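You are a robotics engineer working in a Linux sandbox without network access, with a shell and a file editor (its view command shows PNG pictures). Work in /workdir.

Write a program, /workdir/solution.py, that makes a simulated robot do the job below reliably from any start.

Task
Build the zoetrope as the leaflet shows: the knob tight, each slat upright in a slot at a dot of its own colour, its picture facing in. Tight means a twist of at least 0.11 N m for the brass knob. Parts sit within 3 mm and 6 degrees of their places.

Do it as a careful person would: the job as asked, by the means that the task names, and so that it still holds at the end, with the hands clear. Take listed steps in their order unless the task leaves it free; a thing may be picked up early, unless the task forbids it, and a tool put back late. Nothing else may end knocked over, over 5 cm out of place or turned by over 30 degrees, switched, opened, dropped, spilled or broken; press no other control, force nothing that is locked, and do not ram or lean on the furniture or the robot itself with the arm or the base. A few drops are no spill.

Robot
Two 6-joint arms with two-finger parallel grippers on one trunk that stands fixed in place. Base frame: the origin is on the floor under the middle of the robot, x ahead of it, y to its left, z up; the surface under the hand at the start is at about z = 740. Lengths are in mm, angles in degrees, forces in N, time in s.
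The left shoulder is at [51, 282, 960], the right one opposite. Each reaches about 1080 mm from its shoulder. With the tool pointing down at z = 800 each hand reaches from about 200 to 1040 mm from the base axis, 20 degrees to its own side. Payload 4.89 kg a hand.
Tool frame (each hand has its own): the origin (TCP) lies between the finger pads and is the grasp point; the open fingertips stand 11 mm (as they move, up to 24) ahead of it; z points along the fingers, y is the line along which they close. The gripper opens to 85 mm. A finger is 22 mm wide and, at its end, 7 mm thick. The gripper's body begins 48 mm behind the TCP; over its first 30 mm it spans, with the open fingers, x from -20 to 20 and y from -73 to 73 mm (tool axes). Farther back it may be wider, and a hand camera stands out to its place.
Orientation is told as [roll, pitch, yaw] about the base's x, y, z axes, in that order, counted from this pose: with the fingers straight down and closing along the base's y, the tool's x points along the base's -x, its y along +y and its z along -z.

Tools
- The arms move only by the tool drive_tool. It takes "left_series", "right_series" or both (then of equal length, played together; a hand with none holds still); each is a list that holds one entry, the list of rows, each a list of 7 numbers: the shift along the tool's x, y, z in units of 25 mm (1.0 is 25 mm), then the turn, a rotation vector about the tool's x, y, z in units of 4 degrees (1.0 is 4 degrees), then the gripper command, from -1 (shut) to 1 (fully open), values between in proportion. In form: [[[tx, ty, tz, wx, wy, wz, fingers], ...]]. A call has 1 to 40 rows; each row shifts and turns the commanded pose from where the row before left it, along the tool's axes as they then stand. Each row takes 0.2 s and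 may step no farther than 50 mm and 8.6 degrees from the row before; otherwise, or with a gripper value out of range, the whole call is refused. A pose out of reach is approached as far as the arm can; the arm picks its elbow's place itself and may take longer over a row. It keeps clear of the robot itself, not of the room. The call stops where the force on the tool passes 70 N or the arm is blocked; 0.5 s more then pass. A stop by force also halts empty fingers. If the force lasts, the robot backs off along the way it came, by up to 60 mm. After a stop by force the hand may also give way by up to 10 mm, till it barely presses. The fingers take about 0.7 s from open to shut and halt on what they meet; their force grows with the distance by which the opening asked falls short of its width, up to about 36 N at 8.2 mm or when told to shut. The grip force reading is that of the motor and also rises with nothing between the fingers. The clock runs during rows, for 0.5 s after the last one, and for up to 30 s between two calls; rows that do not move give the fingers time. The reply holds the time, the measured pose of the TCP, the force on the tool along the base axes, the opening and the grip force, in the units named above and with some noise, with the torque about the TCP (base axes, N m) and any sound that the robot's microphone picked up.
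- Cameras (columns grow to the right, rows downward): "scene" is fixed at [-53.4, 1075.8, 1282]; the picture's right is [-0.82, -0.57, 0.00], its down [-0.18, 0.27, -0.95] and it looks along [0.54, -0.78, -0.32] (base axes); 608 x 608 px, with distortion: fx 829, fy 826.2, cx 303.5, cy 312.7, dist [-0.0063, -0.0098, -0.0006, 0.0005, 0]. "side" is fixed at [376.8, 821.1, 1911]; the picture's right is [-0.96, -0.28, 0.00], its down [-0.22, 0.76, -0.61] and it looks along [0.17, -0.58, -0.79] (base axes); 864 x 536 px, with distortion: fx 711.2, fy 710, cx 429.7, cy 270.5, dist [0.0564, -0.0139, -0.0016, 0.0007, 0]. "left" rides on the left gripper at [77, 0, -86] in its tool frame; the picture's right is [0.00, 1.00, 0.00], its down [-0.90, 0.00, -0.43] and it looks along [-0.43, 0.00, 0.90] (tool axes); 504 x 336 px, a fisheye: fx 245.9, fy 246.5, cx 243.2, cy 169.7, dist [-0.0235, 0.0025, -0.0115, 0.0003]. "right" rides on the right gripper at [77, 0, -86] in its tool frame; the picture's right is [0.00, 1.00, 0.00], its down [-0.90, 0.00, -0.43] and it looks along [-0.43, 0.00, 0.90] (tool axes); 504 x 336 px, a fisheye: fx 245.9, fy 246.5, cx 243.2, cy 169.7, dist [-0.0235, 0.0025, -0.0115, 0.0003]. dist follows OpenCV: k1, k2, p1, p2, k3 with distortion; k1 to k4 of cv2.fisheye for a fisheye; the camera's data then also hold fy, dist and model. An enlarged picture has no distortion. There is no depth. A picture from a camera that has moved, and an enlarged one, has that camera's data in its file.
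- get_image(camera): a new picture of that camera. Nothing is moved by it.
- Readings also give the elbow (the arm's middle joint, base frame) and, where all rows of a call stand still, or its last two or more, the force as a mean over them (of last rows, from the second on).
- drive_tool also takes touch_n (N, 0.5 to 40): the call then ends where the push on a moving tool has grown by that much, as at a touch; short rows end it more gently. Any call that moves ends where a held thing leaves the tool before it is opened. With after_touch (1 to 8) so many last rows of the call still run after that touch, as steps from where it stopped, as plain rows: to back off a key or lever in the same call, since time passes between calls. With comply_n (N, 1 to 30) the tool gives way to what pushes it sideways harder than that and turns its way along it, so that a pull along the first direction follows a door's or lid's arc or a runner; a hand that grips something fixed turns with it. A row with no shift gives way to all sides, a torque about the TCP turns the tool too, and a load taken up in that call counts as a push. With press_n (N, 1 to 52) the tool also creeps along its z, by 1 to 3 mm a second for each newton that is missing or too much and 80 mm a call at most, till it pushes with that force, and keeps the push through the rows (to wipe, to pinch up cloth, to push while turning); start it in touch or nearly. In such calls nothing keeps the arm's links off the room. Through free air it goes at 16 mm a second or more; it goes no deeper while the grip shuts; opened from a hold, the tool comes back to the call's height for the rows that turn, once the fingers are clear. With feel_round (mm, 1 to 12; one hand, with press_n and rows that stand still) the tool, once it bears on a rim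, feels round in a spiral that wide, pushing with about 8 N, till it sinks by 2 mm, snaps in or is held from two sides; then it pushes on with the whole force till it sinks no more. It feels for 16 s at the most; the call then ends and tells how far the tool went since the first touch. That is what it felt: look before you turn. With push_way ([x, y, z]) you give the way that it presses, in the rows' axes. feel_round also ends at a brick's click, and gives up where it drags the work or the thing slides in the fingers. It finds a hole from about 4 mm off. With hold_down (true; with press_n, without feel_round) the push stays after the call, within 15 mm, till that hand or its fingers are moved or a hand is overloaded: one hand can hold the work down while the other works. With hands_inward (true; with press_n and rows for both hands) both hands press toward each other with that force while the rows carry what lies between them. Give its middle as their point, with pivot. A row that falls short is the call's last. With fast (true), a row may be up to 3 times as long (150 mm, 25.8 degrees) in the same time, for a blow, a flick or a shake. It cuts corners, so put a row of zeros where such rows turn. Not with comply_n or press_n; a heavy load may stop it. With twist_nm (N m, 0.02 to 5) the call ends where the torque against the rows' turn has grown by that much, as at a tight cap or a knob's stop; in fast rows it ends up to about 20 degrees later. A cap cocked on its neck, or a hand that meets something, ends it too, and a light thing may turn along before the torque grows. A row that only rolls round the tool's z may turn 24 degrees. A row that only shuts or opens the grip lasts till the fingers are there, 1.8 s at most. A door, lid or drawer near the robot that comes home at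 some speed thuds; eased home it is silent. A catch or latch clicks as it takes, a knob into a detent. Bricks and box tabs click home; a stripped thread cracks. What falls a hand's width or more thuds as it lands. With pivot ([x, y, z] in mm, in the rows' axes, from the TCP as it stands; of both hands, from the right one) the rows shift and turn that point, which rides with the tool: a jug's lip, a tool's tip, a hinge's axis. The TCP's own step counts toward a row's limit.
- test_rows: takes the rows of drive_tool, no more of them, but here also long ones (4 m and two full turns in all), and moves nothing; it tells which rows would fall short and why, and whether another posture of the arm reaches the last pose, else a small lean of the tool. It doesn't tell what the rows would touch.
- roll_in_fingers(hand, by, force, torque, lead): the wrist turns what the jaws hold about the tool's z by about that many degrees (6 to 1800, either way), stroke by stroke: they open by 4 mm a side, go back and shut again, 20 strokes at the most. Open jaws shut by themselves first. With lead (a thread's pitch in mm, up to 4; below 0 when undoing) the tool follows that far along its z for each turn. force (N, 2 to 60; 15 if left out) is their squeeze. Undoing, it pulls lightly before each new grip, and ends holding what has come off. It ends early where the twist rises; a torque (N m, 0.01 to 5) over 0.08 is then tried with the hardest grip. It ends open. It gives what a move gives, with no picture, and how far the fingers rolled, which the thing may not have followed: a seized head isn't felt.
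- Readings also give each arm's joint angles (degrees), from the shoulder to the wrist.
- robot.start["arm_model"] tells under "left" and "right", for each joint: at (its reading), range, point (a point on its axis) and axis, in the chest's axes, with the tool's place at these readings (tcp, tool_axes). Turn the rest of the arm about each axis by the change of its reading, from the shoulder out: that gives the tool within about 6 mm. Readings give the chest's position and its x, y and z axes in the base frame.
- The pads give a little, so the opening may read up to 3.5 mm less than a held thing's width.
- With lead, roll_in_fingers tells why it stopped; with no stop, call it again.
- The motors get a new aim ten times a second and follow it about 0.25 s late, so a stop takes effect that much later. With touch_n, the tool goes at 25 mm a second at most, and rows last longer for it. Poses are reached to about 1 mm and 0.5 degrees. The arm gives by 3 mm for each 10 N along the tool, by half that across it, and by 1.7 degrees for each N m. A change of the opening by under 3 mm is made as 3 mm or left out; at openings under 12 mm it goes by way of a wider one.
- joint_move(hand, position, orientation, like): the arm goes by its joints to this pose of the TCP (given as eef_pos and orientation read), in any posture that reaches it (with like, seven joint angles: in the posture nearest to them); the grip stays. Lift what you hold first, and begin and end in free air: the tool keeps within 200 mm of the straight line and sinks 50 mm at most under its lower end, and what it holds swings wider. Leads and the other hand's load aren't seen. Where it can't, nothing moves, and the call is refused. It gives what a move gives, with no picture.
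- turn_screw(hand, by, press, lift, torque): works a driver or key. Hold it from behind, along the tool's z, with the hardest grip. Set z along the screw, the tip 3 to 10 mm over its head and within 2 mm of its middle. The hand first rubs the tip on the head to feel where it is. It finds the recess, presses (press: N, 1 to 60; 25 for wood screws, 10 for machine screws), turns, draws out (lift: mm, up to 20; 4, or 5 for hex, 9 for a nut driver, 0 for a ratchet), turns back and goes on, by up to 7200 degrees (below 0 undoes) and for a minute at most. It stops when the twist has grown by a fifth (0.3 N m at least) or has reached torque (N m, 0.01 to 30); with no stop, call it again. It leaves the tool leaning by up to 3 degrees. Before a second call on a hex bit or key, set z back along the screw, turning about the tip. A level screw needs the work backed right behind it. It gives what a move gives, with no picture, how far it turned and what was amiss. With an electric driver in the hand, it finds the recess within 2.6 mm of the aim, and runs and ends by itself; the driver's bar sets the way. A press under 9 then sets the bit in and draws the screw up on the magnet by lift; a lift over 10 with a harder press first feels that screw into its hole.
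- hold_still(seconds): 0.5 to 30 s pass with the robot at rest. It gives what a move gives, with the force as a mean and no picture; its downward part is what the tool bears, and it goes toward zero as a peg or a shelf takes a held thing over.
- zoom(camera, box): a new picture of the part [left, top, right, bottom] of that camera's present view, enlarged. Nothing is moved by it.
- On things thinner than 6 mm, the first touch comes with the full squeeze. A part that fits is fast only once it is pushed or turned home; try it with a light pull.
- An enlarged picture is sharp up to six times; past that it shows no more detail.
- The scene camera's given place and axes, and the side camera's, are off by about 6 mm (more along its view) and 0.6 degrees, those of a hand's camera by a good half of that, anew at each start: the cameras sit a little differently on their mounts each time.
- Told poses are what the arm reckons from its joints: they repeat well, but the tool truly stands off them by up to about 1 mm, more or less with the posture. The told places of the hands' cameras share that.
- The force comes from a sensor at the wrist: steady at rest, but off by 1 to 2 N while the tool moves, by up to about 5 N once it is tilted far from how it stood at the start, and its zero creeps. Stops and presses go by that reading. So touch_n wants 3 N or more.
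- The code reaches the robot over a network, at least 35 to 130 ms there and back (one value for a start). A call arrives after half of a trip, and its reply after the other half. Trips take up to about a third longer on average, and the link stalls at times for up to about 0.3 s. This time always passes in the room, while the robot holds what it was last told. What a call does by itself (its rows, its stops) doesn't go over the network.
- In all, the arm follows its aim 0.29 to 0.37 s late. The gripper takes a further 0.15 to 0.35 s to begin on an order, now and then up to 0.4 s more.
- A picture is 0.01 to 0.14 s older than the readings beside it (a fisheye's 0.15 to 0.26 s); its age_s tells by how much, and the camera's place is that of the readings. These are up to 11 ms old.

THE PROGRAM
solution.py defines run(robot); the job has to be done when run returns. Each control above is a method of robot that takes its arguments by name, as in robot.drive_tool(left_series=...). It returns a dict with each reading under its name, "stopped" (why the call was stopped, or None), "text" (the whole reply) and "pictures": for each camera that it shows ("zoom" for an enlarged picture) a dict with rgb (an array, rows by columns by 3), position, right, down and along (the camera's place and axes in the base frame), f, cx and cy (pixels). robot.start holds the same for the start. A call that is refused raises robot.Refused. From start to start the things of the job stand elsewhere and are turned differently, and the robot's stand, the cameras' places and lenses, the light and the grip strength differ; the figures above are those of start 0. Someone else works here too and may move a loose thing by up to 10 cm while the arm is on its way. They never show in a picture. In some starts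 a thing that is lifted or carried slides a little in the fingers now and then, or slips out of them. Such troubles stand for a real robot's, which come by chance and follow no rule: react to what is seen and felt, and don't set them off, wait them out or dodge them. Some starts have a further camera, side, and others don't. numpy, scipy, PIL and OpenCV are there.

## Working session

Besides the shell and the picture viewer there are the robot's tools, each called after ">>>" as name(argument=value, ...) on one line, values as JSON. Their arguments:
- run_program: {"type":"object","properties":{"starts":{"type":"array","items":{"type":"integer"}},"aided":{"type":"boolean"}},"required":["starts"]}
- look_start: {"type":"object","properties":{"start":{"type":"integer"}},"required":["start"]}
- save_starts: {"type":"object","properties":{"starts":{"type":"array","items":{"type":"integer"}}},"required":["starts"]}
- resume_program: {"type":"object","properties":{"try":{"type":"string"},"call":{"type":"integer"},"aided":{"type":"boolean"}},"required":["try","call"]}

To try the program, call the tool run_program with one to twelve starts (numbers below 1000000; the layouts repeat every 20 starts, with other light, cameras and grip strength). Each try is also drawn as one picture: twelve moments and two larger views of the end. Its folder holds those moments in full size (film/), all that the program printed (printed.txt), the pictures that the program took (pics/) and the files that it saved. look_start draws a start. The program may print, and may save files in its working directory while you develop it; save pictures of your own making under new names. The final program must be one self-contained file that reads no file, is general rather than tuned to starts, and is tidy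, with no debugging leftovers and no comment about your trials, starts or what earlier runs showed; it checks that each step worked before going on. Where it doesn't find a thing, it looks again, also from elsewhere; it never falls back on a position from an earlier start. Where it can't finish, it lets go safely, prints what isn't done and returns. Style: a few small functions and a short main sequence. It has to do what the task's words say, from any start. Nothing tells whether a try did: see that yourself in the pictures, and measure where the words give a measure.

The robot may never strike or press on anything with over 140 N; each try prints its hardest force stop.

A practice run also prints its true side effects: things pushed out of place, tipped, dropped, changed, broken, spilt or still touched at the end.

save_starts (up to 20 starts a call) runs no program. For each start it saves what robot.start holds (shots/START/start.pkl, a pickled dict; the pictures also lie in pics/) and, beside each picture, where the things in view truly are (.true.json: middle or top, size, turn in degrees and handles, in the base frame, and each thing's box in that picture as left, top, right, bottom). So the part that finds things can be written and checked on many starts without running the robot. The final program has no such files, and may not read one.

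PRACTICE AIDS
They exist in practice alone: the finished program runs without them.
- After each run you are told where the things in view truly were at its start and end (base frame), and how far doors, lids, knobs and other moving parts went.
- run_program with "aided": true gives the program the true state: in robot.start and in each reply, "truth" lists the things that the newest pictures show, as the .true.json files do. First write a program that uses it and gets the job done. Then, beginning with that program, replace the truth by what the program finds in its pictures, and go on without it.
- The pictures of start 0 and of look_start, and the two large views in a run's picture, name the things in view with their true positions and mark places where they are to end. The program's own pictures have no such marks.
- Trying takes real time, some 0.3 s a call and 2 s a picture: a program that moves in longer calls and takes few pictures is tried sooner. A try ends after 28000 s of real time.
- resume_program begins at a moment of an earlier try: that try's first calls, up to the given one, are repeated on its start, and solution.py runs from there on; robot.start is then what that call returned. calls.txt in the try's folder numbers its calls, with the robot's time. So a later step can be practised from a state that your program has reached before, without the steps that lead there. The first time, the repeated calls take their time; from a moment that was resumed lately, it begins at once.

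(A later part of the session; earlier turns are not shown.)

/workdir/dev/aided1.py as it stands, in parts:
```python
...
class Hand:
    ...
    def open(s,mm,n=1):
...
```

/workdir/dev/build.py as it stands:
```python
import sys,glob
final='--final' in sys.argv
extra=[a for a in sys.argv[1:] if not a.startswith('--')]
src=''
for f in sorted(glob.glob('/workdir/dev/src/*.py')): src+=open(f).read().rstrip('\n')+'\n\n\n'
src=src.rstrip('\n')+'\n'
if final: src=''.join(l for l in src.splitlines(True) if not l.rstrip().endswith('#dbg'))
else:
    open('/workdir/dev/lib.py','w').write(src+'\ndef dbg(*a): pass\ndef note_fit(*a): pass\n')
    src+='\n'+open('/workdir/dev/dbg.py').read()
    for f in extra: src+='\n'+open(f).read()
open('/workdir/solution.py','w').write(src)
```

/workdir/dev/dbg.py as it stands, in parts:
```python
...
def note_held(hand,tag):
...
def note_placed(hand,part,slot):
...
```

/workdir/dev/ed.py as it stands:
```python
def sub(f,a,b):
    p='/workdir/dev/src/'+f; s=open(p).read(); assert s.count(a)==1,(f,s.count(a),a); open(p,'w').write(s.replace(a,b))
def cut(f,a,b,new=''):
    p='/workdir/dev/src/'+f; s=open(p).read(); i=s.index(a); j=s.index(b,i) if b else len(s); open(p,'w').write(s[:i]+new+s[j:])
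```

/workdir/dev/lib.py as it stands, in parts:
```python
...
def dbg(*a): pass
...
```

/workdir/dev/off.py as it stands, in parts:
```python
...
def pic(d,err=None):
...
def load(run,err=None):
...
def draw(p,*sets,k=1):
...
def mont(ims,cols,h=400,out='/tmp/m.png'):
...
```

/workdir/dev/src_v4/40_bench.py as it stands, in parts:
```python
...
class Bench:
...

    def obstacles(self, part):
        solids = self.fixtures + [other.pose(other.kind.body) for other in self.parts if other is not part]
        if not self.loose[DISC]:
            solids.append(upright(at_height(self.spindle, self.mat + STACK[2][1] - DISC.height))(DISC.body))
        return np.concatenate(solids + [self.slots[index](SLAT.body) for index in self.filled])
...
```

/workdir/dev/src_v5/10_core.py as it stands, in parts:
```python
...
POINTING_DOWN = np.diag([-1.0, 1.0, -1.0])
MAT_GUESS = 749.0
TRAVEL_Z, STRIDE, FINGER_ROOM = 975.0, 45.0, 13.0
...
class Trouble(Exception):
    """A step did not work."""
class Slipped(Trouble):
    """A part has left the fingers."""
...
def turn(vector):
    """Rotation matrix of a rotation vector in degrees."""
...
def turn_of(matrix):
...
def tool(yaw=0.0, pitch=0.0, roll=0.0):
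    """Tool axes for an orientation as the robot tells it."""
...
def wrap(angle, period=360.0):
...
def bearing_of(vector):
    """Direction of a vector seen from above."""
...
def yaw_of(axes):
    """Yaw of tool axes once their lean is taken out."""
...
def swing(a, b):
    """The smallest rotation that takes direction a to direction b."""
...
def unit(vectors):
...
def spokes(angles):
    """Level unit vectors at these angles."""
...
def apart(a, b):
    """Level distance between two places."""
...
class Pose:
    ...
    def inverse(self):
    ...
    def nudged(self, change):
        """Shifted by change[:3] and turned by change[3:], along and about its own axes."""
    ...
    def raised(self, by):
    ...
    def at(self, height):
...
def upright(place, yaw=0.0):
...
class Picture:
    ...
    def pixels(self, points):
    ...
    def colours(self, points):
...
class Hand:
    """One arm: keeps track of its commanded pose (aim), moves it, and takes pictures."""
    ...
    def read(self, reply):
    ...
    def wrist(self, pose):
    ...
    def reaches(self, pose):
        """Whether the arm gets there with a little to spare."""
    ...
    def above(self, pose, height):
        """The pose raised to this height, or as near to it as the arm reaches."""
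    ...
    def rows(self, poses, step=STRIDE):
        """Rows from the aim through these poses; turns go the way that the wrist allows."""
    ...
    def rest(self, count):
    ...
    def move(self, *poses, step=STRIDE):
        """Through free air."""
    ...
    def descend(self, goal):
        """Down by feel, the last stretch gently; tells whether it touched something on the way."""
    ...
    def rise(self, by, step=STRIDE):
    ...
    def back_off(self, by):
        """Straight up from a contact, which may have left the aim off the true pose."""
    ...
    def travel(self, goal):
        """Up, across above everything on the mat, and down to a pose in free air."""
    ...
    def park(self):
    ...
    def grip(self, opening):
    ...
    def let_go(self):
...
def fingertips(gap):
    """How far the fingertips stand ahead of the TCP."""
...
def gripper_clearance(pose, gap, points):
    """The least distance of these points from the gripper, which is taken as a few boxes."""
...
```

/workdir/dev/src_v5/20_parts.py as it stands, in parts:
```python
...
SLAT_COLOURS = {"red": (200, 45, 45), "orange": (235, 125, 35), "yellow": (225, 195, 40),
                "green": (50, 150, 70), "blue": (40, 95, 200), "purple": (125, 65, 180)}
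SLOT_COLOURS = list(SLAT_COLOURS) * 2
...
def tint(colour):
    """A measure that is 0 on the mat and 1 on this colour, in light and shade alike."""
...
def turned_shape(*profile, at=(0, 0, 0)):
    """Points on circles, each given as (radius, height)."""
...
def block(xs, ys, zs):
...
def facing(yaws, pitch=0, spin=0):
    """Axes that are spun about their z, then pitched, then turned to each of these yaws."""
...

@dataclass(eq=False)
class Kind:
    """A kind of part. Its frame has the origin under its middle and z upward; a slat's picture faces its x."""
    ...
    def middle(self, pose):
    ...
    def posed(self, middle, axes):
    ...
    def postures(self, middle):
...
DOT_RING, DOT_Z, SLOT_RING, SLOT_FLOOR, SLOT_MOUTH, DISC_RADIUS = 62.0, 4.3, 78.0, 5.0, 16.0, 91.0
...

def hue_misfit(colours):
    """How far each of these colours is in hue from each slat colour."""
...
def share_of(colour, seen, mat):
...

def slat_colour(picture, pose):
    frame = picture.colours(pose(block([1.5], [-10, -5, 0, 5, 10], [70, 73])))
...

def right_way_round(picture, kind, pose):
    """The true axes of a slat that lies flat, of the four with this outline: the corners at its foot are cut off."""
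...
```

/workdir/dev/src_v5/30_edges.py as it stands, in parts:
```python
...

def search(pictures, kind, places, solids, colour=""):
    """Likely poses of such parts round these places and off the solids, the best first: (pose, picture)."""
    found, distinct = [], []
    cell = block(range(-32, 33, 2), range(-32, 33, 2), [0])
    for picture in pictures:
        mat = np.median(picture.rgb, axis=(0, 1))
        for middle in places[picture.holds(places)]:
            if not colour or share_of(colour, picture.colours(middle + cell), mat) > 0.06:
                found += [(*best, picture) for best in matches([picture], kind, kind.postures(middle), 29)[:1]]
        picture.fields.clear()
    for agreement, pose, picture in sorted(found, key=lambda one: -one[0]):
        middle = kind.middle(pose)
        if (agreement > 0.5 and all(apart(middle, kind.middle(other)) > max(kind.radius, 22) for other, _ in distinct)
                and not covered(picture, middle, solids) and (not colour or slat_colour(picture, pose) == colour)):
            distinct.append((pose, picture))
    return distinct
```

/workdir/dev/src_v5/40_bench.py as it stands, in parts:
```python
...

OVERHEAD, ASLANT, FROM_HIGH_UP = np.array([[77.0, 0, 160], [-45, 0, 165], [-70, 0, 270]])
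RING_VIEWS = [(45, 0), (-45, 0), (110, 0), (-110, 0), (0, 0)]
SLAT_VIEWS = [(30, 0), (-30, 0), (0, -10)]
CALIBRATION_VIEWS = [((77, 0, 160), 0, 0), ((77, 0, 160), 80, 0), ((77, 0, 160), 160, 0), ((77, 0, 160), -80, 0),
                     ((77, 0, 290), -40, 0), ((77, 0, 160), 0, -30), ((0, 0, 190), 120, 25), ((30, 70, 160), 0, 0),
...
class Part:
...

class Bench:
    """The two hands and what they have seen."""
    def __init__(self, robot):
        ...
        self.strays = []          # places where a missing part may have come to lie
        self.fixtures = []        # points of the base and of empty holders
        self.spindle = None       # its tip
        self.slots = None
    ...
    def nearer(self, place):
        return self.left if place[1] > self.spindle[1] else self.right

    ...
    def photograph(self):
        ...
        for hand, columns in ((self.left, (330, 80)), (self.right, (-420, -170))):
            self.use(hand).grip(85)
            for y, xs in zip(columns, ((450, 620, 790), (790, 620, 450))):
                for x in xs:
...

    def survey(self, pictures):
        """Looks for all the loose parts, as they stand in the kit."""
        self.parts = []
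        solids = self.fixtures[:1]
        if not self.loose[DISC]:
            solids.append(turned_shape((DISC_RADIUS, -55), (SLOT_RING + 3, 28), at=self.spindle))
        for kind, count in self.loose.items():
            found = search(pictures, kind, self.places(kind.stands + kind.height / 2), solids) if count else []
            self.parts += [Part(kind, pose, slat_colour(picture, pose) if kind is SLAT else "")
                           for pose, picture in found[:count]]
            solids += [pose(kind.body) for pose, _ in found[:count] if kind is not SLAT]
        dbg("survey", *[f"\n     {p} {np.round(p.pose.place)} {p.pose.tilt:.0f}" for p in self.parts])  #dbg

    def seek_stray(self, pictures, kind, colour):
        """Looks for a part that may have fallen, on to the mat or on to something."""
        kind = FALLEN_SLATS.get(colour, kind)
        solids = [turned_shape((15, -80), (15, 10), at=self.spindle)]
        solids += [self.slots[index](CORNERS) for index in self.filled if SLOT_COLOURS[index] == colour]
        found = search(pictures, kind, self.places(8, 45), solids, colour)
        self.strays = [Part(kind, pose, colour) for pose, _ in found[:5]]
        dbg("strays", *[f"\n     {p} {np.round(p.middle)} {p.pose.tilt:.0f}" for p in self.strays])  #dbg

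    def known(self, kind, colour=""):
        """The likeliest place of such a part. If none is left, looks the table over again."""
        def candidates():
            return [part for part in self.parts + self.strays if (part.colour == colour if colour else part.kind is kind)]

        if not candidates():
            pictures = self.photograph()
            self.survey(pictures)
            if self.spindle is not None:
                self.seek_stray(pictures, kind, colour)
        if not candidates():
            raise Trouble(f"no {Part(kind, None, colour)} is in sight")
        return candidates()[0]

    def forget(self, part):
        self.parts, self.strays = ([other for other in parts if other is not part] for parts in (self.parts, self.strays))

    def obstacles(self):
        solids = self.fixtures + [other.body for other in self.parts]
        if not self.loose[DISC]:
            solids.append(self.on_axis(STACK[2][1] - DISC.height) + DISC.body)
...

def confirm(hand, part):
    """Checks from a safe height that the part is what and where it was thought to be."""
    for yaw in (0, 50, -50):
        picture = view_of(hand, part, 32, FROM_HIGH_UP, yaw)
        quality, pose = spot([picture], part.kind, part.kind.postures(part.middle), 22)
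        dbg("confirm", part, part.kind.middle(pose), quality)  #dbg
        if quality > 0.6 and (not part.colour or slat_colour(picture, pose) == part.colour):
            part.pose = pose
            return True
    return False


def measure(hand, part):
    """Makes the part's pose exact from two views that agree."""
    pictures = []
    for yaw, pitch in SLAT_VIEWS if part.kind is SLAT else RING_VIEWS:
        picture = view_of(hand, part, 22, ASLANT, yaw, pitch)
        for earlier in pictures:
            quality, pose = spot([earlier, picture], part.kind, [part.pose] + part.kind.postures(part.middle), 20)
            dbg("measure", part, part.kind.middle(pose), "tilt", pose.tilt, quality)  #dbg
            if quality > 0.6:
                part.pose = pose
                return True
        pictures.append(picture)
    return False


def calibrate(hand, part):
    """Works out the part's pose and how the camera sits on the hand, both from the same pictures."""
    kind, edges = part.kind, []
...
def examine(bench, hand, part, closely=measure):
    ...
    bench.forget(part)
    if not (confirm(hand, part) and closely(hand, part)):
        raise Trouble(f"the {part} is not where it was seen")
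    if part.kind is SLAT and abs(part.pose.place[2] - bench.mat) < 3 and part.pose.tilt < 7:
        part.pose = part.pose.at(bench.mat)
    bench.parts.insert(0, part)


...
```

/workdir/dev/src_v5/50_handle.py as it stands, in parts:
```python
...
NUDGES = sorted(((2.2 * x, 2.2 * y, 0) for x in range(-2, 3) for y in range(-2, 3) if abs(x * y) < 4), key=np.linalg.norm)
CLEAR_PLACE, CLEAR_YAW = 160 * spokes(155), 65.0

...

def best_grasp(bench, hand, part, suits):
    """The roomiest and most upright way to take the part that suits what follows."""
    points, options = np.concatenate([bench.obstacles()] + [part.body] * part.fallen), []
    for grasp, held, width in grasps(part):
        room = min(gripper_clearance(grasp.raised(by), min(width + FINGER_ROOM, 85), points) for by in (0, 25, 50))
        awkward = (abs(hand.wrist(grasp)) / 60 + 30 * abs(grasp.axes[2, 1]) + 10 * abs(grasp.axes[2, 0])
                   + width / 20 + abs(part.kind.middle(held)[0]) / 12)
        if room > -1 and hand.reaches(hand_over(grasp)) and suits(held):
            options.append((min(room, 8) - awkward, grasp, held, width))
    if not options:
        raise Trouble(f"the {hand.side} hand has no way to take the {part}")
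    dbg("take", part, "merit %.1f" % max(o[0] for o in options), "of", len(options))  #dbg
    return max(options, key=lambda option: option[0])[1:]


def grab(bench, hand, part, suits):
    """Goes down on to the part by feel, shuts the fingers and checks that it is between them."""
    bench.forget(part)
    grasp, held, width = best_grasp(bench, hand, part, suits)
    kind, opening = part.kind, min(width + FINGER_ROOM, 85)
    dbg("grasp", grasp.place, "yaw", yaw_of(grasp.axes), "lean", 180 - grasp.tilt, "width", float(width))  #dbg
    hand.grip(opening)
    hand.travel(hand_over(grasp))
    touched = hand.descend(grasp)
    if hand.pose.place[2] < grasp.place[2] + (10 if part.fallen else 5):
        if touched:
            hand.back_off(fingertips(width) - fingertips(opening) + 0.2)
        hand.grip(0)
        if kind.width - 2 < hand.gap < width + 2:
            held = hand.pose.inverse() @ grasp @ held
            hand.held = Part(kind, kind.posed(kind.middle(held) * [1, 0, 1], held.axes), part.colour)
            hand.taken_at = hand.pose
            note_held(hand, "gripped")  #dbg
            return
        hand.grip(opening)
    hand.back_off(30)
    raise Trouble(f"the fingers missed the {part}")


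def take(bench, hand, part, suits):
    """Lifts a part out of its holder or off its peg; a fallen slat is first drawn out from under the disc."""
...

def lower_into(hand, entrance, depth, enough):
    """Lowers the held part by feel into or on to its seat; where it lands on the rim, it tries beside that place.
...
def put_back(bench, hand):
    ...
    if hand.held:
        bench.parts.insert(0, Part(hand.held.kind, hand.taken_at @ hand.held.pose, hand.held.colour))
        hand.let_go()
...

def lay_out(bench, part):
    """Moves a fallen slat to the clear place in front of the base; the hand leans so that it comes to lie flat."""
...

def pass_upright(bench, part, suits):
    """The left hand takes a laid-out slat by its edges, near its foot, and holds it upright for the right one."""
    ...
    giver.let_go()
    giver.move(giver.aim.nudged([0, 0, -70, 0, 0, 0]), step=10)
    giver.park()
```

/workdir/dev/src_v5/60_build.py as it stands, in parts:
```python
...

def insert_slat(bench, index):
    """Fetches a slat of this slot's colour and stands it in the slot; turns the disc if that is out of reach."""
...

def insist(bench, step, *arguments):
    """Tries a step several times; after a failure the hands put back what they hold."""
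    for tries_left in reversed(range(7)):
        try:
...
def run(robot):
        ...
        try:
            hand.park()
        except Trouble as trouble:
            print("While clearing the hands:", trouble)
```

```bash
cd /workdir/dev && sed -i "s#'/workdir/dev/src/%s.py'#'%s.py'#" _e.py && python _e.py && cat > _e.py <<'E'
from ed import *
C,P,G,B,H,U=['%s.py'%n for n in ('10_core','20_parts','30_edges','40_bench','50_handle','60_build')]
cut(B,'OVERHEAD, ASLANT','CALIBRATION_VIEWS','''# A view is told by where the thing lies in the tool's frame, and by the tool's yaw and pitch.
OVERHEAD, ASLANT, HIGH_OVERHEAD, HIGH_ASLANT = np.array([[77.0, 0, 160], [-45, 0, 165], [77, 0, 240], [-70, 0, 270]])
FAR_VIEWS = [(HIGH_ASLANT, 0), (HIGH_OVERHEAD, 50), (HIGH_ASLANT, -120)]
FAR_SLAT_VIEWS = [(HIGH_ASLANT, 0), (HIGH_ASLANT, 50), (HIGH_ASLANT, -50)]
NEAR_VIEWS = [(ASLANT, 45), (ASLANT, -45), (OVERHEAD, 0), (ASLANT, -125), (ASLANT, 125)]
NEAR_SLAT_VIEWS = [(ASLANT, 30), (ASLANT, -30), (ASLANT, 0, -10)]
''')
sub(B,'''        self.fixtures = []        # points of the base and of empty holders
''','''        self.fixtures = []        # points of the base and of empty pegs and holders
        self.missed = []          # grasps that have failed
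''')
sub(B,'place[1] > self.spindle[1]','place[1] > 0')
cut(B,'    def survey(self','    def obstacles(self','''    def survey(self, pictures):
        """Looks for all the loose parts, as they stand in the kit; one that is hidden now is not forgotten."""
        solids = self.fixtures[:1]
        if not self.loose[DISC]:
            solids.append(turned_shape((DISC_RADIUS, -55), (SLOT_RING + 3, 28), at=self.spindle))
        for kind, count in self.loose.items():
            found = search(pictures, kind, self.places(kind.stands + kind.height / 2), solids) if count else []
            for pose, picture in found[:count]:
                self.note(Part(kind, pose, slat_colour(picture, kind, pose) if kind is SLAT else ""))
            solids += [pose(kind.body) for pose, _ in found[:count] if kind is not SLAT]
        dbg("survey", *[f"\\n     {p} {np.round(p.pose.place)} {p.pose.tilt:.0f}" for p in self.parts])  #dbg

    def seek_stray(self, pictures, kind, colour):
        """Looks for a part that may have fallen, on to the mat or on to something; one at the drum is dealt with first."""
        kind = FALLEN_SLATS.get(colour, kind)
        solids = [turned_shape((15, -80), (15, 10), at=self.spindle)]
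        solids += [self.slots[index](CORNERS) for index in self.filled if SLOT_COLOURS[index] == colour]
        found = search(pictures, kind, self.places(8, 45), solids, colour)
        self.strays = [Part(kind, pose, colour) for pose, _ in found[:5]]
        dbg("strays", *[f"\\n     {p} {np.round(p.middle)} {p.pose.tilt:.0f}" for p in self.strays])  #dbg
        if colour and self.strays and apart(self.strays[0].middle, self.spindle) < DISC_RADIUS + SLAT.height / 2:
            self.parts.append(self.strays.pop(0))

    def look_round(self, kind, colour):
        pictures = self.photograph()
        self.survey(pictures)
        if self.spindle is not None:
            self.seek_stray(pictures, kind, colour)

    def known(self, kind, colour=""):
        """The likeliest place of such a part. If none is left, looks the table over again."""
        def candidates():
            parts = sorted(self.parts, key=lambda part: not part.fallen) + self.strays
            return [part for part in parts if (part.colour == colour if colour else part.kind is kind)]

        if not candidates():
            self.look_round(kind, colour)
        if not candidates():
            raise Trouble(f"no {Part(kind, None, colour)} is in sight")
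        return candidates()[0]

    def note(self, part):
        """Remembers a part, in place of whatever was thought to be there."""
        self.parts = [other for other in self.parts if np.linalg.norm(other.middle - part.middle) > 14] + [part]

    def forget(self, part):
        self.parts, self.strays = ([other for other in parts if other is not part] for parts in (self.parts, self.strays))

''')
sub(B,'''    def obstacles(self):
        solids = self.fixtures + [other.body for other in self.parts]
''','''    def obstacles(self, part):
        """Points that the gripper has to keep clear of when it takes this part."""
        solids = self.fixtures + [other.body for other in self.parts if other is not part or part.fallen]
''')
cut(B,'def confirm(hand','def calibrate(hand','''def confirm(hand, part):
    """Checks from a safe height that the part is what and where it was thought to be."""
    radius = 45 if part.fallen else 22
    for view in FAR_SLAT_VIEWS if part.kind is SLAT else FAR_VIEWS:
        picture = view_of(hand, part, radius + 10, *view)
        quality, pose = spot([picture], part.kind, part.kind.postures(part.middle), radius)
        dbg("confirm", part, part.kind.middle(pose), quality, part.colour and slat_colour(picture, part.kind, pose))  #dbg
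        if quality > 0.6 and (not part.colour or slat_colour(picture, part.kind, pose) == part.colour):
            part.pose = pose
            return True
    return False


def measure(hand, part):
    """Makes the part's pose exact from two views that agree."""
    pictures = []
    for view in NEAR_SLAT_VIEWS if part.kind is SLAT else NEAR_VIEWS:
        picture = view_of(hand, part, 22, *view)
        for earlier in pictures:
            quality, pose = spot([earlier, picture], part.kind, [part.pose] + part.kind.postures(part.middle), 20)
            dbg("measure", part, part.kind.middle(pose), "tilt", pose.tilt, quality)  #dbg
            if quality > 0.6 and pose(part.kind.body)[:, 2].min() > MAT_GUESS - 14:
                part.pose = pose
                return True
        pictures.append(picture)
    return False


''')
sub(B,'''    if not (confirm(hand, part) and closely(hand, part)):
''','''    seated = [SLAT.middle(bench.slots[index]) for index in bench.filled]
    if not (confirm(hand, part) and closely(hand, part)) or any(np.linalg.norm(part.middle - one) < 8 for one in seated):
''')
sub(B,'''    bench.parts.insert(0, part)
''','''    bench.note(part)
''')

sub(H,'CLEAR_PLACE, CLEAR_YAW = 160 * spokes(155), 65.0','''CLEAR_PLACE, CLEAR_YAW = 172 * spokes(155), 65.0
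SPARE_PLACES = block([-48], [-315, -245, -175, 175, 245, 315], [0])''')
cut(H,'def best_grasp(','def lower_into(','''def best_grasp(bench, hand, part, suits):
    """The roomiest and most upright way to take the part that suits what follows; one that failed before comes last."""
    points, options = bench.obstacles(part), []
    for grasp, held, width in grasps(part):
        room = min(gripper_clearance(grasp.raised(by), min(width + FINGER_ROOM, 85), points) for by in (0, 25, 50))
        failures = sum(apart(grasp.place, other.place) < 14 and abs(grasp.axes[:, 1] @ other.axes[:, 1]) > 0.85
                       for other in bench.missed)
        awkward = (abs(hand.wrist(grasp)) / 60 + 30 * abs(grasp.axes[2, 1]) + 10 * abs(grasp.axes[2, 0])
                   + width / 20 + abs(part.kind.middle(held)[0]) / 12 + 7 * failures)
        if room > -1 and hand.reaches(hand_over(grasp)) and suits(held):
            options.append((min(room, 8) - awkward, grasp, held, width))
    if not options:
        raise Hindered(f"the {hand.side} hand has no way to take the {part}")
    dbg("take", part, "merit %.1f" % max(o[0] for o in options), "of", len(options))  #dbg
    return max(options, key=lambda option: option[0])[1:]


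def grab(bench, hand, part, suits):
    """Goes down on to the part by feel, shuts the fingers and checks that it is between them."""
    grasp, held, width = best_grasp(bench, hand, part, suits)
    kind, opening = part.kind, min(width + FINGER_ROOM, 85)
    dbg("grasp", grasp.place, "yaw", yaw_of(grasp.axes), "lean", 180 - grasp.tilt, "width", float(width))  #dbg
    hand.grip(opening)
    hand.travel(hand_over(grasp))
    touched = hand.descend(grasp)
    if hand.pose.place[2] < grasp.place[2] + (10 if part.fallen else 5):
        if touched:
            hand.back_off(fingertips(width) - fingertips(opening) + 0.2)
        hand.grip(0)
        if kind.width - 2 < hand.gap < width + 2:
            held = hand.pose.inverse() @ grasp @ held
            hand.held = Part(kind, kind.posed(kind.middle(held) * [1, 0, 1], held.axes), part.colour)
            hand.taken_at = hand.pose
            bench.forget(part)
            note_held(hand, "gripped")  #dbg
            return
        hand.grip(opening)
    hand.back_off(30)
    bench.missed.append(grasp)
    raise Hindered(f"the fingers missed the {part}")


def take(bench, hand, part, suits):
    """Lifts a part out of its holder or off its peg; a fallen slat is first drawn out from under the disc."""
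    grab(bench, hand, part, suits)
    if len(part.kind.seat) and abs(part.pose.place[2] - bench.mat - part.kind.stands) < 3:
        bench.fixtures.append(part.pose(part.kind.seat))
    under = DISC_RADIUS + 6 - min(apart(point, bench.spindle) for point in part.body)
    if part.fallen and under > 0 and part.middle[2] < bench.mat + 45:
        outward = spokes(bearing_of(part.middle - bench.spindle))
        hand.move(Pose(hand.aim.place + under * outward + 6 * Z, hand.aim.axes), step=5)
    hand.rise(18, step=5)
    hand.move(hand.above(hand.aim, TRAVEL_Z))
    note_held(hand, "lifted")  #dbg


''')
sub(H,'''bench.parts.insert(0, Part(hand.held.kind''','''bench.note(Part(hand.held.kind''')
cut(H,'def lay_out(','def pass_upright(','''def set_down(hand, goal, drop):
    """Lowers the held part until it touches, and lets go of it this much higher."""
    hand.travel(hand_over(goal))
    hand.descend(goal)
    hand.back_off(drop)
    hand.let_go()
    hand.rise(50, step=8)


def make_room(bench, part):
    """Takes a slat that stands close to this part out of the drum again, and stands it on the mat."""
    index = min(bench.filled, key=lambda index: apart(bench.slots[index].place, part.middle), default=None)
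    if index is None or apart(bench.slots[index].place, part.middle) > 75:
        return
    slat = Part(SLAT, bench.slots[index], SLOT_COLOURS[index])
    hand = bench.use(bench.nearer(slat.middle))
    free = [place for place in bench.on_axis(0) + SPARE_PLACES
            if all(apart(place, other.middle) > 55 for other in bench.parts)]
    if not free:
        return
    stand = upright(min(free, key=lambda place: apart(place, hand.shoulder)))
    bench.filled.remove(index)
    try:
        take(bench, hand, slat, lambda held: hand.reaches(hand_over(stand @ held.inverse())))
    except Trouble:
        bench.filled.add(index)
        raise
    set_down(hand, (stand @ hand.held.pose.inverse()).raised(-22), 1)
    bench.note(Part(SLAT, stand, slat.colour))


def lay_out(bench, part):
    """Moves a fallen slat to the clear place in front of the base; the hand leans so that it comes to lie flat."""
    hand = bench.use(bench.nearer(part.middle))
    examine(bench, hand, part)
    take(bench, hand, part, lambda held: True)
    normal, _, length = (POINTING_DOWN @ hand.held.pose.axes).T
    flatten = turn_of(swing(normal * np.copysign(1, normal[2]), Z))
    yaw = CLEAR_YAW - 90 + wrap(90 - bearing_of(turn(flatten) @ length), 180)
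    axes = turn(yaw * Z) @ turn(unit(flatten) * min(np.linalg.norm(flatten), 15)) @ POINTING_DOWN
    place = bench.on_axis(0) + CLEAR_PLACE
    set_down(hand, Pose(place - axes @ hand.held.middle, axes), 2)
    part.pose = part.kind.posed(place, *facing([CLEAR_YAW], 90))
    bench.note(part)


''')
sub(H,'''    giver.move(giver.aim.nudged([0, 0, -70, 0, 0, 0]), step=10)
''','''    giver.move(giver.aim.nudged([0, 0, -70, 0, 0, 0]), step=10)
    giver.move(Pose(giver.aim.place + [20, 210, 80], tool()))
''')
cut(U,'def insert_slat(','def insist(','''def fetch_slat(bench, index, part):
    """Gives the hand that now holds the slat for this slot; turns the disc first if the slot is out of its reach."""
    def suits(held, by=0):
        return hand.reaches(at_mouth(spun(bench, bench.slots[index], by), held).at(TRAVEL_Z - 15))

    if part.fallen:
        lay_out(bench, part)
    hand = bench.use(bench.right if part.fallen else bench.nearer(part.middle))
    look_at_disc(bench, hand)
    holds = [held for _, held, _ in grasps(Part(SLAT, upright(part.middle)))]
    by = min((by for by in range(-165, 166, 15) if (all if part.fallen else any)(suits(held, by) for held in holds)), key=abs)
    if by:
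        turn_disc(bench, hand, by + 15 * np.sign(by))
        look_at_disc(bench, hand)
    if part.fallen:
        pass_upright(bench, part, suits)
    else:
        examine(bench, hand, part)
        take(bench, hand, part, suits)
    return hand


def insert_slat(bench, index):
    """Stands a slat of this slot's colour in it. One that gets away is looked for at once, first of all in the slot."""
    if index in bench.filled:
        return
    part = bench.known(SLAT, SLOT_COLOURS[index])
    try:
        hand = fetch_slat(bench, index, part)
        entrance = at_mouth(bench.slots[index], hand.held.pose)
        hand.travel(hand.above(entrance, TRAVEL_Z))
        lower_into(hand, entrance, 22, 5.5)
        hand.let_go()
        bench.filled.add(index)
        hand.rise(50, step=8)
        note_placed(hand, part, bench.slots[index])  #dbg
        look_at_disc(bench, hand)
        if index not in bench.filled:
            raise Slipped(f"the {part} did not stay in its slot")
    except Slipped:
        bench.look_round(SLAT, part.colour)
        bench.parts.insert(0, Part(SLAT, bench.slots[index], part.colour))
        raise
    except Hindered:
        make_room(bench, part)
        raise


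''')
sub(U,'reversed(range(7))','reversed(range(10))')
E
python _e.py && cd .. && python dev/build.py && python -c "
import sys; sys.path.insert(0,'dev'); import lib"
```

```text
(no output)
```

```bash
cd /workdir/dev && cat > _e.py <<'E'
from ed import *
C,P,G,B,H,U=['%s.py'%n for n in ('10_core','20_parts','30_edges','40_bench','50_handle','60_build')]
sub(H,'''.raised(-22), 1)''','''.raised(-8), 1)''')
sub(H,'''    yaw = CLEAR_YAW - 90 + wrap(90 - bearing_of(turn(flatten) @ length), 180)
''','''    yaw = wrap(CLEAR_YAW - bearing_of(turn(flatten) @ length) + 15, 180) - 15
''')
sub(H,'''    hand.grip(opening)
    hand.travel(hand_over(grasp))
''','''    hand.travel(hand_over(grasp))
    hand.grip(opening)
''')
sub(B,'np.array([[77.0, 0, 160], [-45','np.array([[77.0, 0, 165], [-45')
sub(B,'''            self.use(hand).grip(85)
''','''            hand.park()
            self.use(hand).grip(85)
''')
E
python _e.py && cd .. && python dev/build.py && cat > dev/_a.py <<'E'
# survey colours with the vividness test, on logged first surveys
from off import *
import glob,sys,time
for r in sys.argv[1:]:
    L=pickle.load(open('/workdir/runs/'+r+'/log.pkl','rb'))
    Ps=[pic(d) for d in L['pics'][:12]]; del L
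    places=block(range(280,1050,56),range(-720,620,56),[749+39.])
    found=search(Ps,SLAT,places,[])[:12]
    out=[]
    for pose,p in found:
        fr=np.median(p.colours(pose(block([1.5],[-10,-5,0,5,10],[70,73]))),axis=0); c=slat_colour(p,SLAT,pose,-9)
        out.append('%s %.2f'%(c[:3],tint(SLAT_COLOURS[c])(fr)))
    print(r,' '.join(sorted(out)),flush=True)
E
cd dev && python _a.py 020_start42 020_start45 020_start48 020_start53 022_start24 022_start49 022_start67 022_start60
```

```text
020_start42 blu 0.73 blu 0.83 gre 0.71 gre 0.72 ora 0.82 ora 0.98 pur 0.70 pur 0.74 red 0.83 red 0.90 yel 0.94 yel 0.97
020_start45 blu 0.68 blu 0.72 gre 0.69 gre 0.74 ora 1.05 ora 1.07 pur 0.73 pur 0.74 red 0.85 red 0.90 yel 1.01 yel 1.10
020_start48 blu 0.76 blu 0.83 gre 0.70 gre 0.73 ora 0.81 ora 0.95 pur 0.72 pur 0.88 red 0.67 red 0.78 yel 0.87 yel 0.88
020_start53 blu 0.80 blu 0.82 gre 0.70 gre 0.75 ora 0.83 ora 0.99 pur 0.81 pur 0.83 red 0.65 red 0.88 yel 0.99 yel 0.99
022_start24 blu 0.77 blu 0.79 gre 0.63 gre 0.73 ora 0.09 ora 0.86 pur 0.52 pur 0.72 red 0.64 red 0.88 yel 0.58 yel 1.02
022_start49 blu 0.80 blu 0.83 gre 0.69 gre 0.76 ora 0.85 ora 0.98 pur 0.77 pur 0.81 red 0.86 red 0.86 yel 0.94 yel 1.01
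022_start67 blu 0.73 blu 0.82 gre 0.64 gre 0.75 ora 0.87 ora 1.03 pur 0.76 pur 0.76 red 0.80 red 0.82 yel 0.77 yel 0.77
022_start60 blu 0.78 blu 0.86 gre 0.61 gre 0.76 ora 0.94 ora 1.01 pur 0.83 pur 0.88 red 0.72 yel -0.12 yel 0.91 yel 0.92
```

```bash
cd /workdir/dev && cat > _a.py <<'E'
from off import *
ims=[]
for r in ('022_start24','022_start60'):
    L=pickle.load(open('/workdir/runs/'+r+'/log.pkl','rb'))
    Ps=[pic(d) for d in L['pics'][:12]]; del L
    places=block(range(280,1050,56),range(-720,620,56),[749+39.])
    found=search(Ps,SLAT,places,[])[:14]
    for k,(pose,p) in enumerate(found):
        fr=np.median(p.colours(pose(block([1.5],[-10,-5,0,5,10],[70,73]))),axis=0); c=slat_colour(p,SLAT,pose,-9)
        v=tint(SLAT_COLOURS[c])(fr)
        if v<0.6:
            print(r,k,c,round(v,2),pose.place,bearing_of(pose.axes[:,0]),match(p,SLAT,pose,3)[0])
            a=draw(p,pose(CORNERS),pose(block([1.5],[-10,-5,0,5,10],[70,73])),k=2); u=(p.pixels(SLAT.middle(pose))*2).astype(int)
            ims.append(np.pad(a,((150,150),(150,150),(0,0)))[u[1]:u[1]+300,u[0]:u[0]+300])
mont(ims,len(ims),250)
E
python _a.py; grep -m1 -A19 'survey' ../runs/022_start60/debug.txt | grep slat | tr -d '\n'
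```

```text
022_start24 1 orange 0.09 [617.25 244.1  749.  ] 180.0 0.9760755
022_start24 5 yellow 0.58 [615.98 178.14 749.  ] 180.0 0.9642838
022_start24 6 purple 0.52 [615.13  46.88 749.  ] 180.0 0.9711603
022_start24 12 orange -0.21 [991.32 530.46 749.  ] 165.0 0.705403
022_start24 13 orange -0.03 [ 988.53 -189.41  749.  ] 180.0 0.5952008
022_start60 9 yellow -0.12 [823.2  361.76 749.  ] 180.0 0.81367874
022_start60 13 yellow -0.2 [823.2  318.11 749.  ] 180.0 0.830819
     orange slat [665. 388. 749.] 0      purple slat [665. 190. 749.] 0      red slat [754. 256. 749.] 0      yellow slat [665. 323. 749.] 0      blue slat [755. 190. 749.] 0      yellow slat [756. 322. 749.] 0      blue slat [754. 389. 749.] 0      purple slat [ 525. -250.  749.] 0      green slat [665. 257. 749.] 0      yellow slat [823. 362. 749.] 0      orange slat [ 525. -116.  749.] 0      green slat [ 527. -313.  749.] 0 
```

View /tmp/m.png

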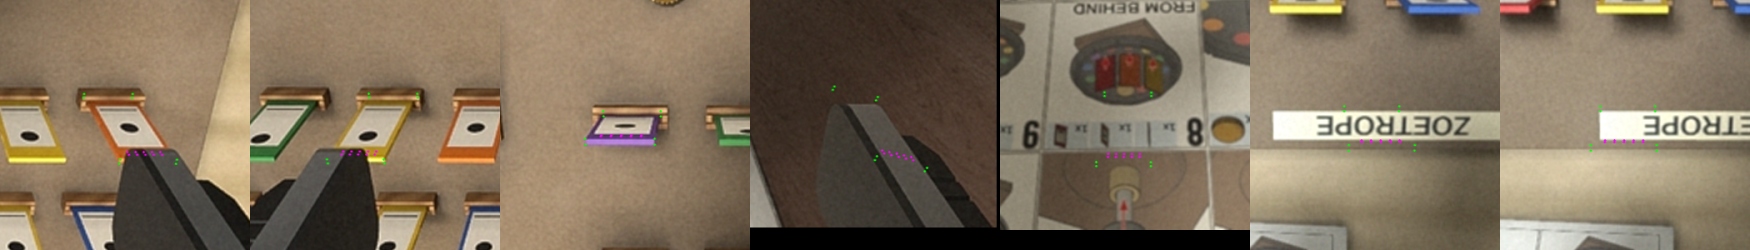

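```bash
cd /workdir/dev && cat > _e.py <<'E'
from ed import *
C,P,G,B,H,U=['%s.py'%n for n in ('10_core','20_parts','30_edges','40_bench','50_handle','60_build')]
cut(P,'def slat_colour(','def right_way_round(','''def colour_of(picture, kind, pose):
    """The colour of a slat's frame, unless that is as dull as wood; other parts go by no colour."""
    if "slat" not in kind.name:
        return ""
    heights = [70, 73] if kind is SLAT else [4, 8, 70, 74]
    frame = np.median(picture.colours(pose(block([1.5], [-10, -5, 0, 5, 10], heights))), axis=0)
    colour = SLOT_COLOURS[np.argmin(hue_misfit(frame))]
    return colour if tint(SLAT_COLOURS[colour])(frame) > 0.45 else "dull"


''')
s=open('src/'+B).read(); i=s.index('@dataclass(eq=False)\nclass Part'); j=s.index('class Bench'); part=s[i:j]
open('src/'+B,'w').write(s[:i]+s[j:])
sub(P,'def hue_misfit(',part+'def hue_misfit(')
cut(G,'def search(',None,'''def search(pictures, kind, places, solids, colour=""):
    """Likely parts of this kind round these places and off the solids, the best first."""
    found, parts = [], []
    cell = block(range(-32, 33, 2), range(-32, 33, 2), [0])
    for picture in pictures:
        mat = np.median(picture.rgb, axis=(0, 1))
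        for middle in places[picture.holds(places)]:
            if not colour or share_of(colour, picture.colours(middle + cell), mat) > 0.06:
                found += [(*best, picture) for best in matches([picture], kind, kind.postures(middle), 29)[:1]]
        picture.fields.clear()
    for agreement, pose, picture in sorted(found, key=lambda one: -one[0]):
        middle = kind.middle(pose)
        if agreement > 0.5 and all(apart(middle, other.middle) > max(kind.radius, 22) for other in parts):
            seen = colour_of(picture, kind, pose)
            if seen in (SLAT_COLOURS if kind is SLAT else [colour]) and not covered(picture, middle, solids):
                parts.append(Part(kind, pose, seen))
    return parts
''')
sub(B,'''            for pose, picture in found[:count]:
                self.note(Part(kind, pose, slat_colour(picture, kind, pose) if kind is SLAT else ""))
            solids += [pose(kind.body) for pose, _ in found[:count] if kind is not SLAT]
''','''            for part in found[:count]:
                self.note(part)
            solids += [part.body for part in found[:count] if kind is not SLAT]
''')
sub(B,'''        found = search(pictures, kind, self.places(8, 45), solids, colour)
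        self.strays = [Part(kind, pose, colour) for pose, _ in found[:5]]
''','''        self.strays = search(pictures, kind, self.places(8, 45), solids, colour)[:5]
''')
sub(B,'quality, part.colour and slat_colour(picture, part.kind, pose))','quality, colour_of(picture, part.kind, pose))')
sub(B,'(not part.colour or slat_colour(picture, part.kind, pose) == part.colour)','colour_of(picture, part.kind, pose) == part.colour')
E
python _e.py && cat > t_inject.py <<'E'
# dev only: lets go of slats on purpose during the carry, to exercise the recovery
_drive=Hand.drive; _INJ=dict(rng=None,n=0,last=-9,count=0)
P_SLAT,P_FALLEN,MOST=0.27,0.08,3
def _inject(self,rows,**o):
    I=_INJ
    if I['rng'] is None: I['rng']=np.random.default_rng(int(abs(self.robot.start['pictures']['left']['position'][0]*1000+self.robot.start['pictures']['left']['f']*977))+1)
    if self.held is not None and not o and _sys._getframe(2).f_code.co_name=='travel':
        f=_sys._getframe(3); p=0
        if f.f_code.co_name=='insert_slat':
            I['count']+=1
            if I['n']<MOST and I['count']>I['last']+2: p=P_SLAT
        elif self.held.fallen: p=P_FALLEN
        if I['rng'].random()<p:
            k=max(1,int((len(rows)-2)*I['rng'].uniform(0.3,1.05))); I['n']+=1; I['last']=I['count']
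            _drive(self,rows[:k])
            w=self.gap; dbg('INJECT drop',self.held,self.pose.place,'filled',len(f.f_locals['bench'].filled) if 'bench' in f.f_locals else '')
            self.robot.drive_tool(**{self.side+'_series':[[[0.0]*6+[min((w+8)/42.5-1,1)]]]})
            return _drive(self,self.rest(5))
    return _drive(self,rows,**o)
Hand.drive=_inject
def fill_slots(bench):
    for index in list(range(12))*2:
        try: insist(bench,insert_slat,index)
        except Trouble as trouble: return ['gave up at slot %d'%index]
    return [] if len(bench.filled)==12 else ['missing']
E
cd .. && python dev/build.py && cat > dev/_a.py <<'E'
from off import *
import glob,sys,time
# stray search + confirm on logged pictures
for r,first,col,sp in (('022_start56',107,'orange',(740,-110)),('022_start25',83,'yellow',(791,-9))):
    L=pickle.load(open('/workdir/runs/'+r+'/log.pkl','rb'))
    Ps=[pic(d) for d in L['pics'][first:first+12]]; print(set(p.tag[:12] for p in Ps)); del L
    places=np.array([*sp,749])+block(range(-224,200,56),range(-476,477,56),[8,45])
    t=time.time(); found=search(Ps,FALLEN_SLATS[col],places,[turned_shape((15,-80),(15,10),at=(*sp,853))],col)
    print(r,time.time()-t); 
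    for p in found[:6]: print('  ',p,p.middle,p.pose.tilt)
E
cd dev; python _a.py
```

```text
{'photograph<k'}
022_start56 55.84080624580383
   orange fallen slat [ 760.68 -142.97  794.  ] 68.00000000000001
   orange fallen slat [742.61 -35.05 757.  ] 68.00000000000001
   orange fallen slat [716.3  -87.42 794.  ] 68.00000000000001
   orange fallen slat [ 777.06 -196.47  757.  ] 68.00000000000001
{'photograph<k'}
022_start25 33.609853982925415
   yellow fallen slat [791.2  39.7 757. ] 21.999999999999996
   yellow fallen slat [773.53  80.02 794.  ] 21.999999999999996
   yellow fallen slat [816.44   2.69 757.  ] 45.00000000000001
   yellow fallen slat [881.97 218.23 794.  ] 21.999999999999996
```

```bash
cd /workdir/dev && cat > _a.py <<'E'
from off import *
L=pickle.load(open('/workdir/runs/022_start25/log.pkl','rb'))
ims=[]
for i in (71,72,87,88,92,93):
    p=pic(L['pics'][i]); p.n=i
    a=draw(p,np.array([[791.2,39.7,757]]),np.array([[773.5,80,794]]),np.array([[816.4,2.7,757]]))
    if i>80:
        u=p.pixels(np.array([791,-9,810.])).astype(int); a=np.pad(a,((400,400),(400,400),(0,0)))[u[1]+200:u[1]+600,u[0]+200:u[0]+600]
    ims.append(a)
    if i==71: print([ (t['name'],t['centre'],t['tilt']) for t in p.truth if 'yellow' in t['name']])
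mont(ims,6,300)
E
python _a.py
```

```text
[('yellow slat', [769.0, 49.0, 814.0], 76), ('yellow slat', [905.0, 277.0, 788.0], 0)]
```

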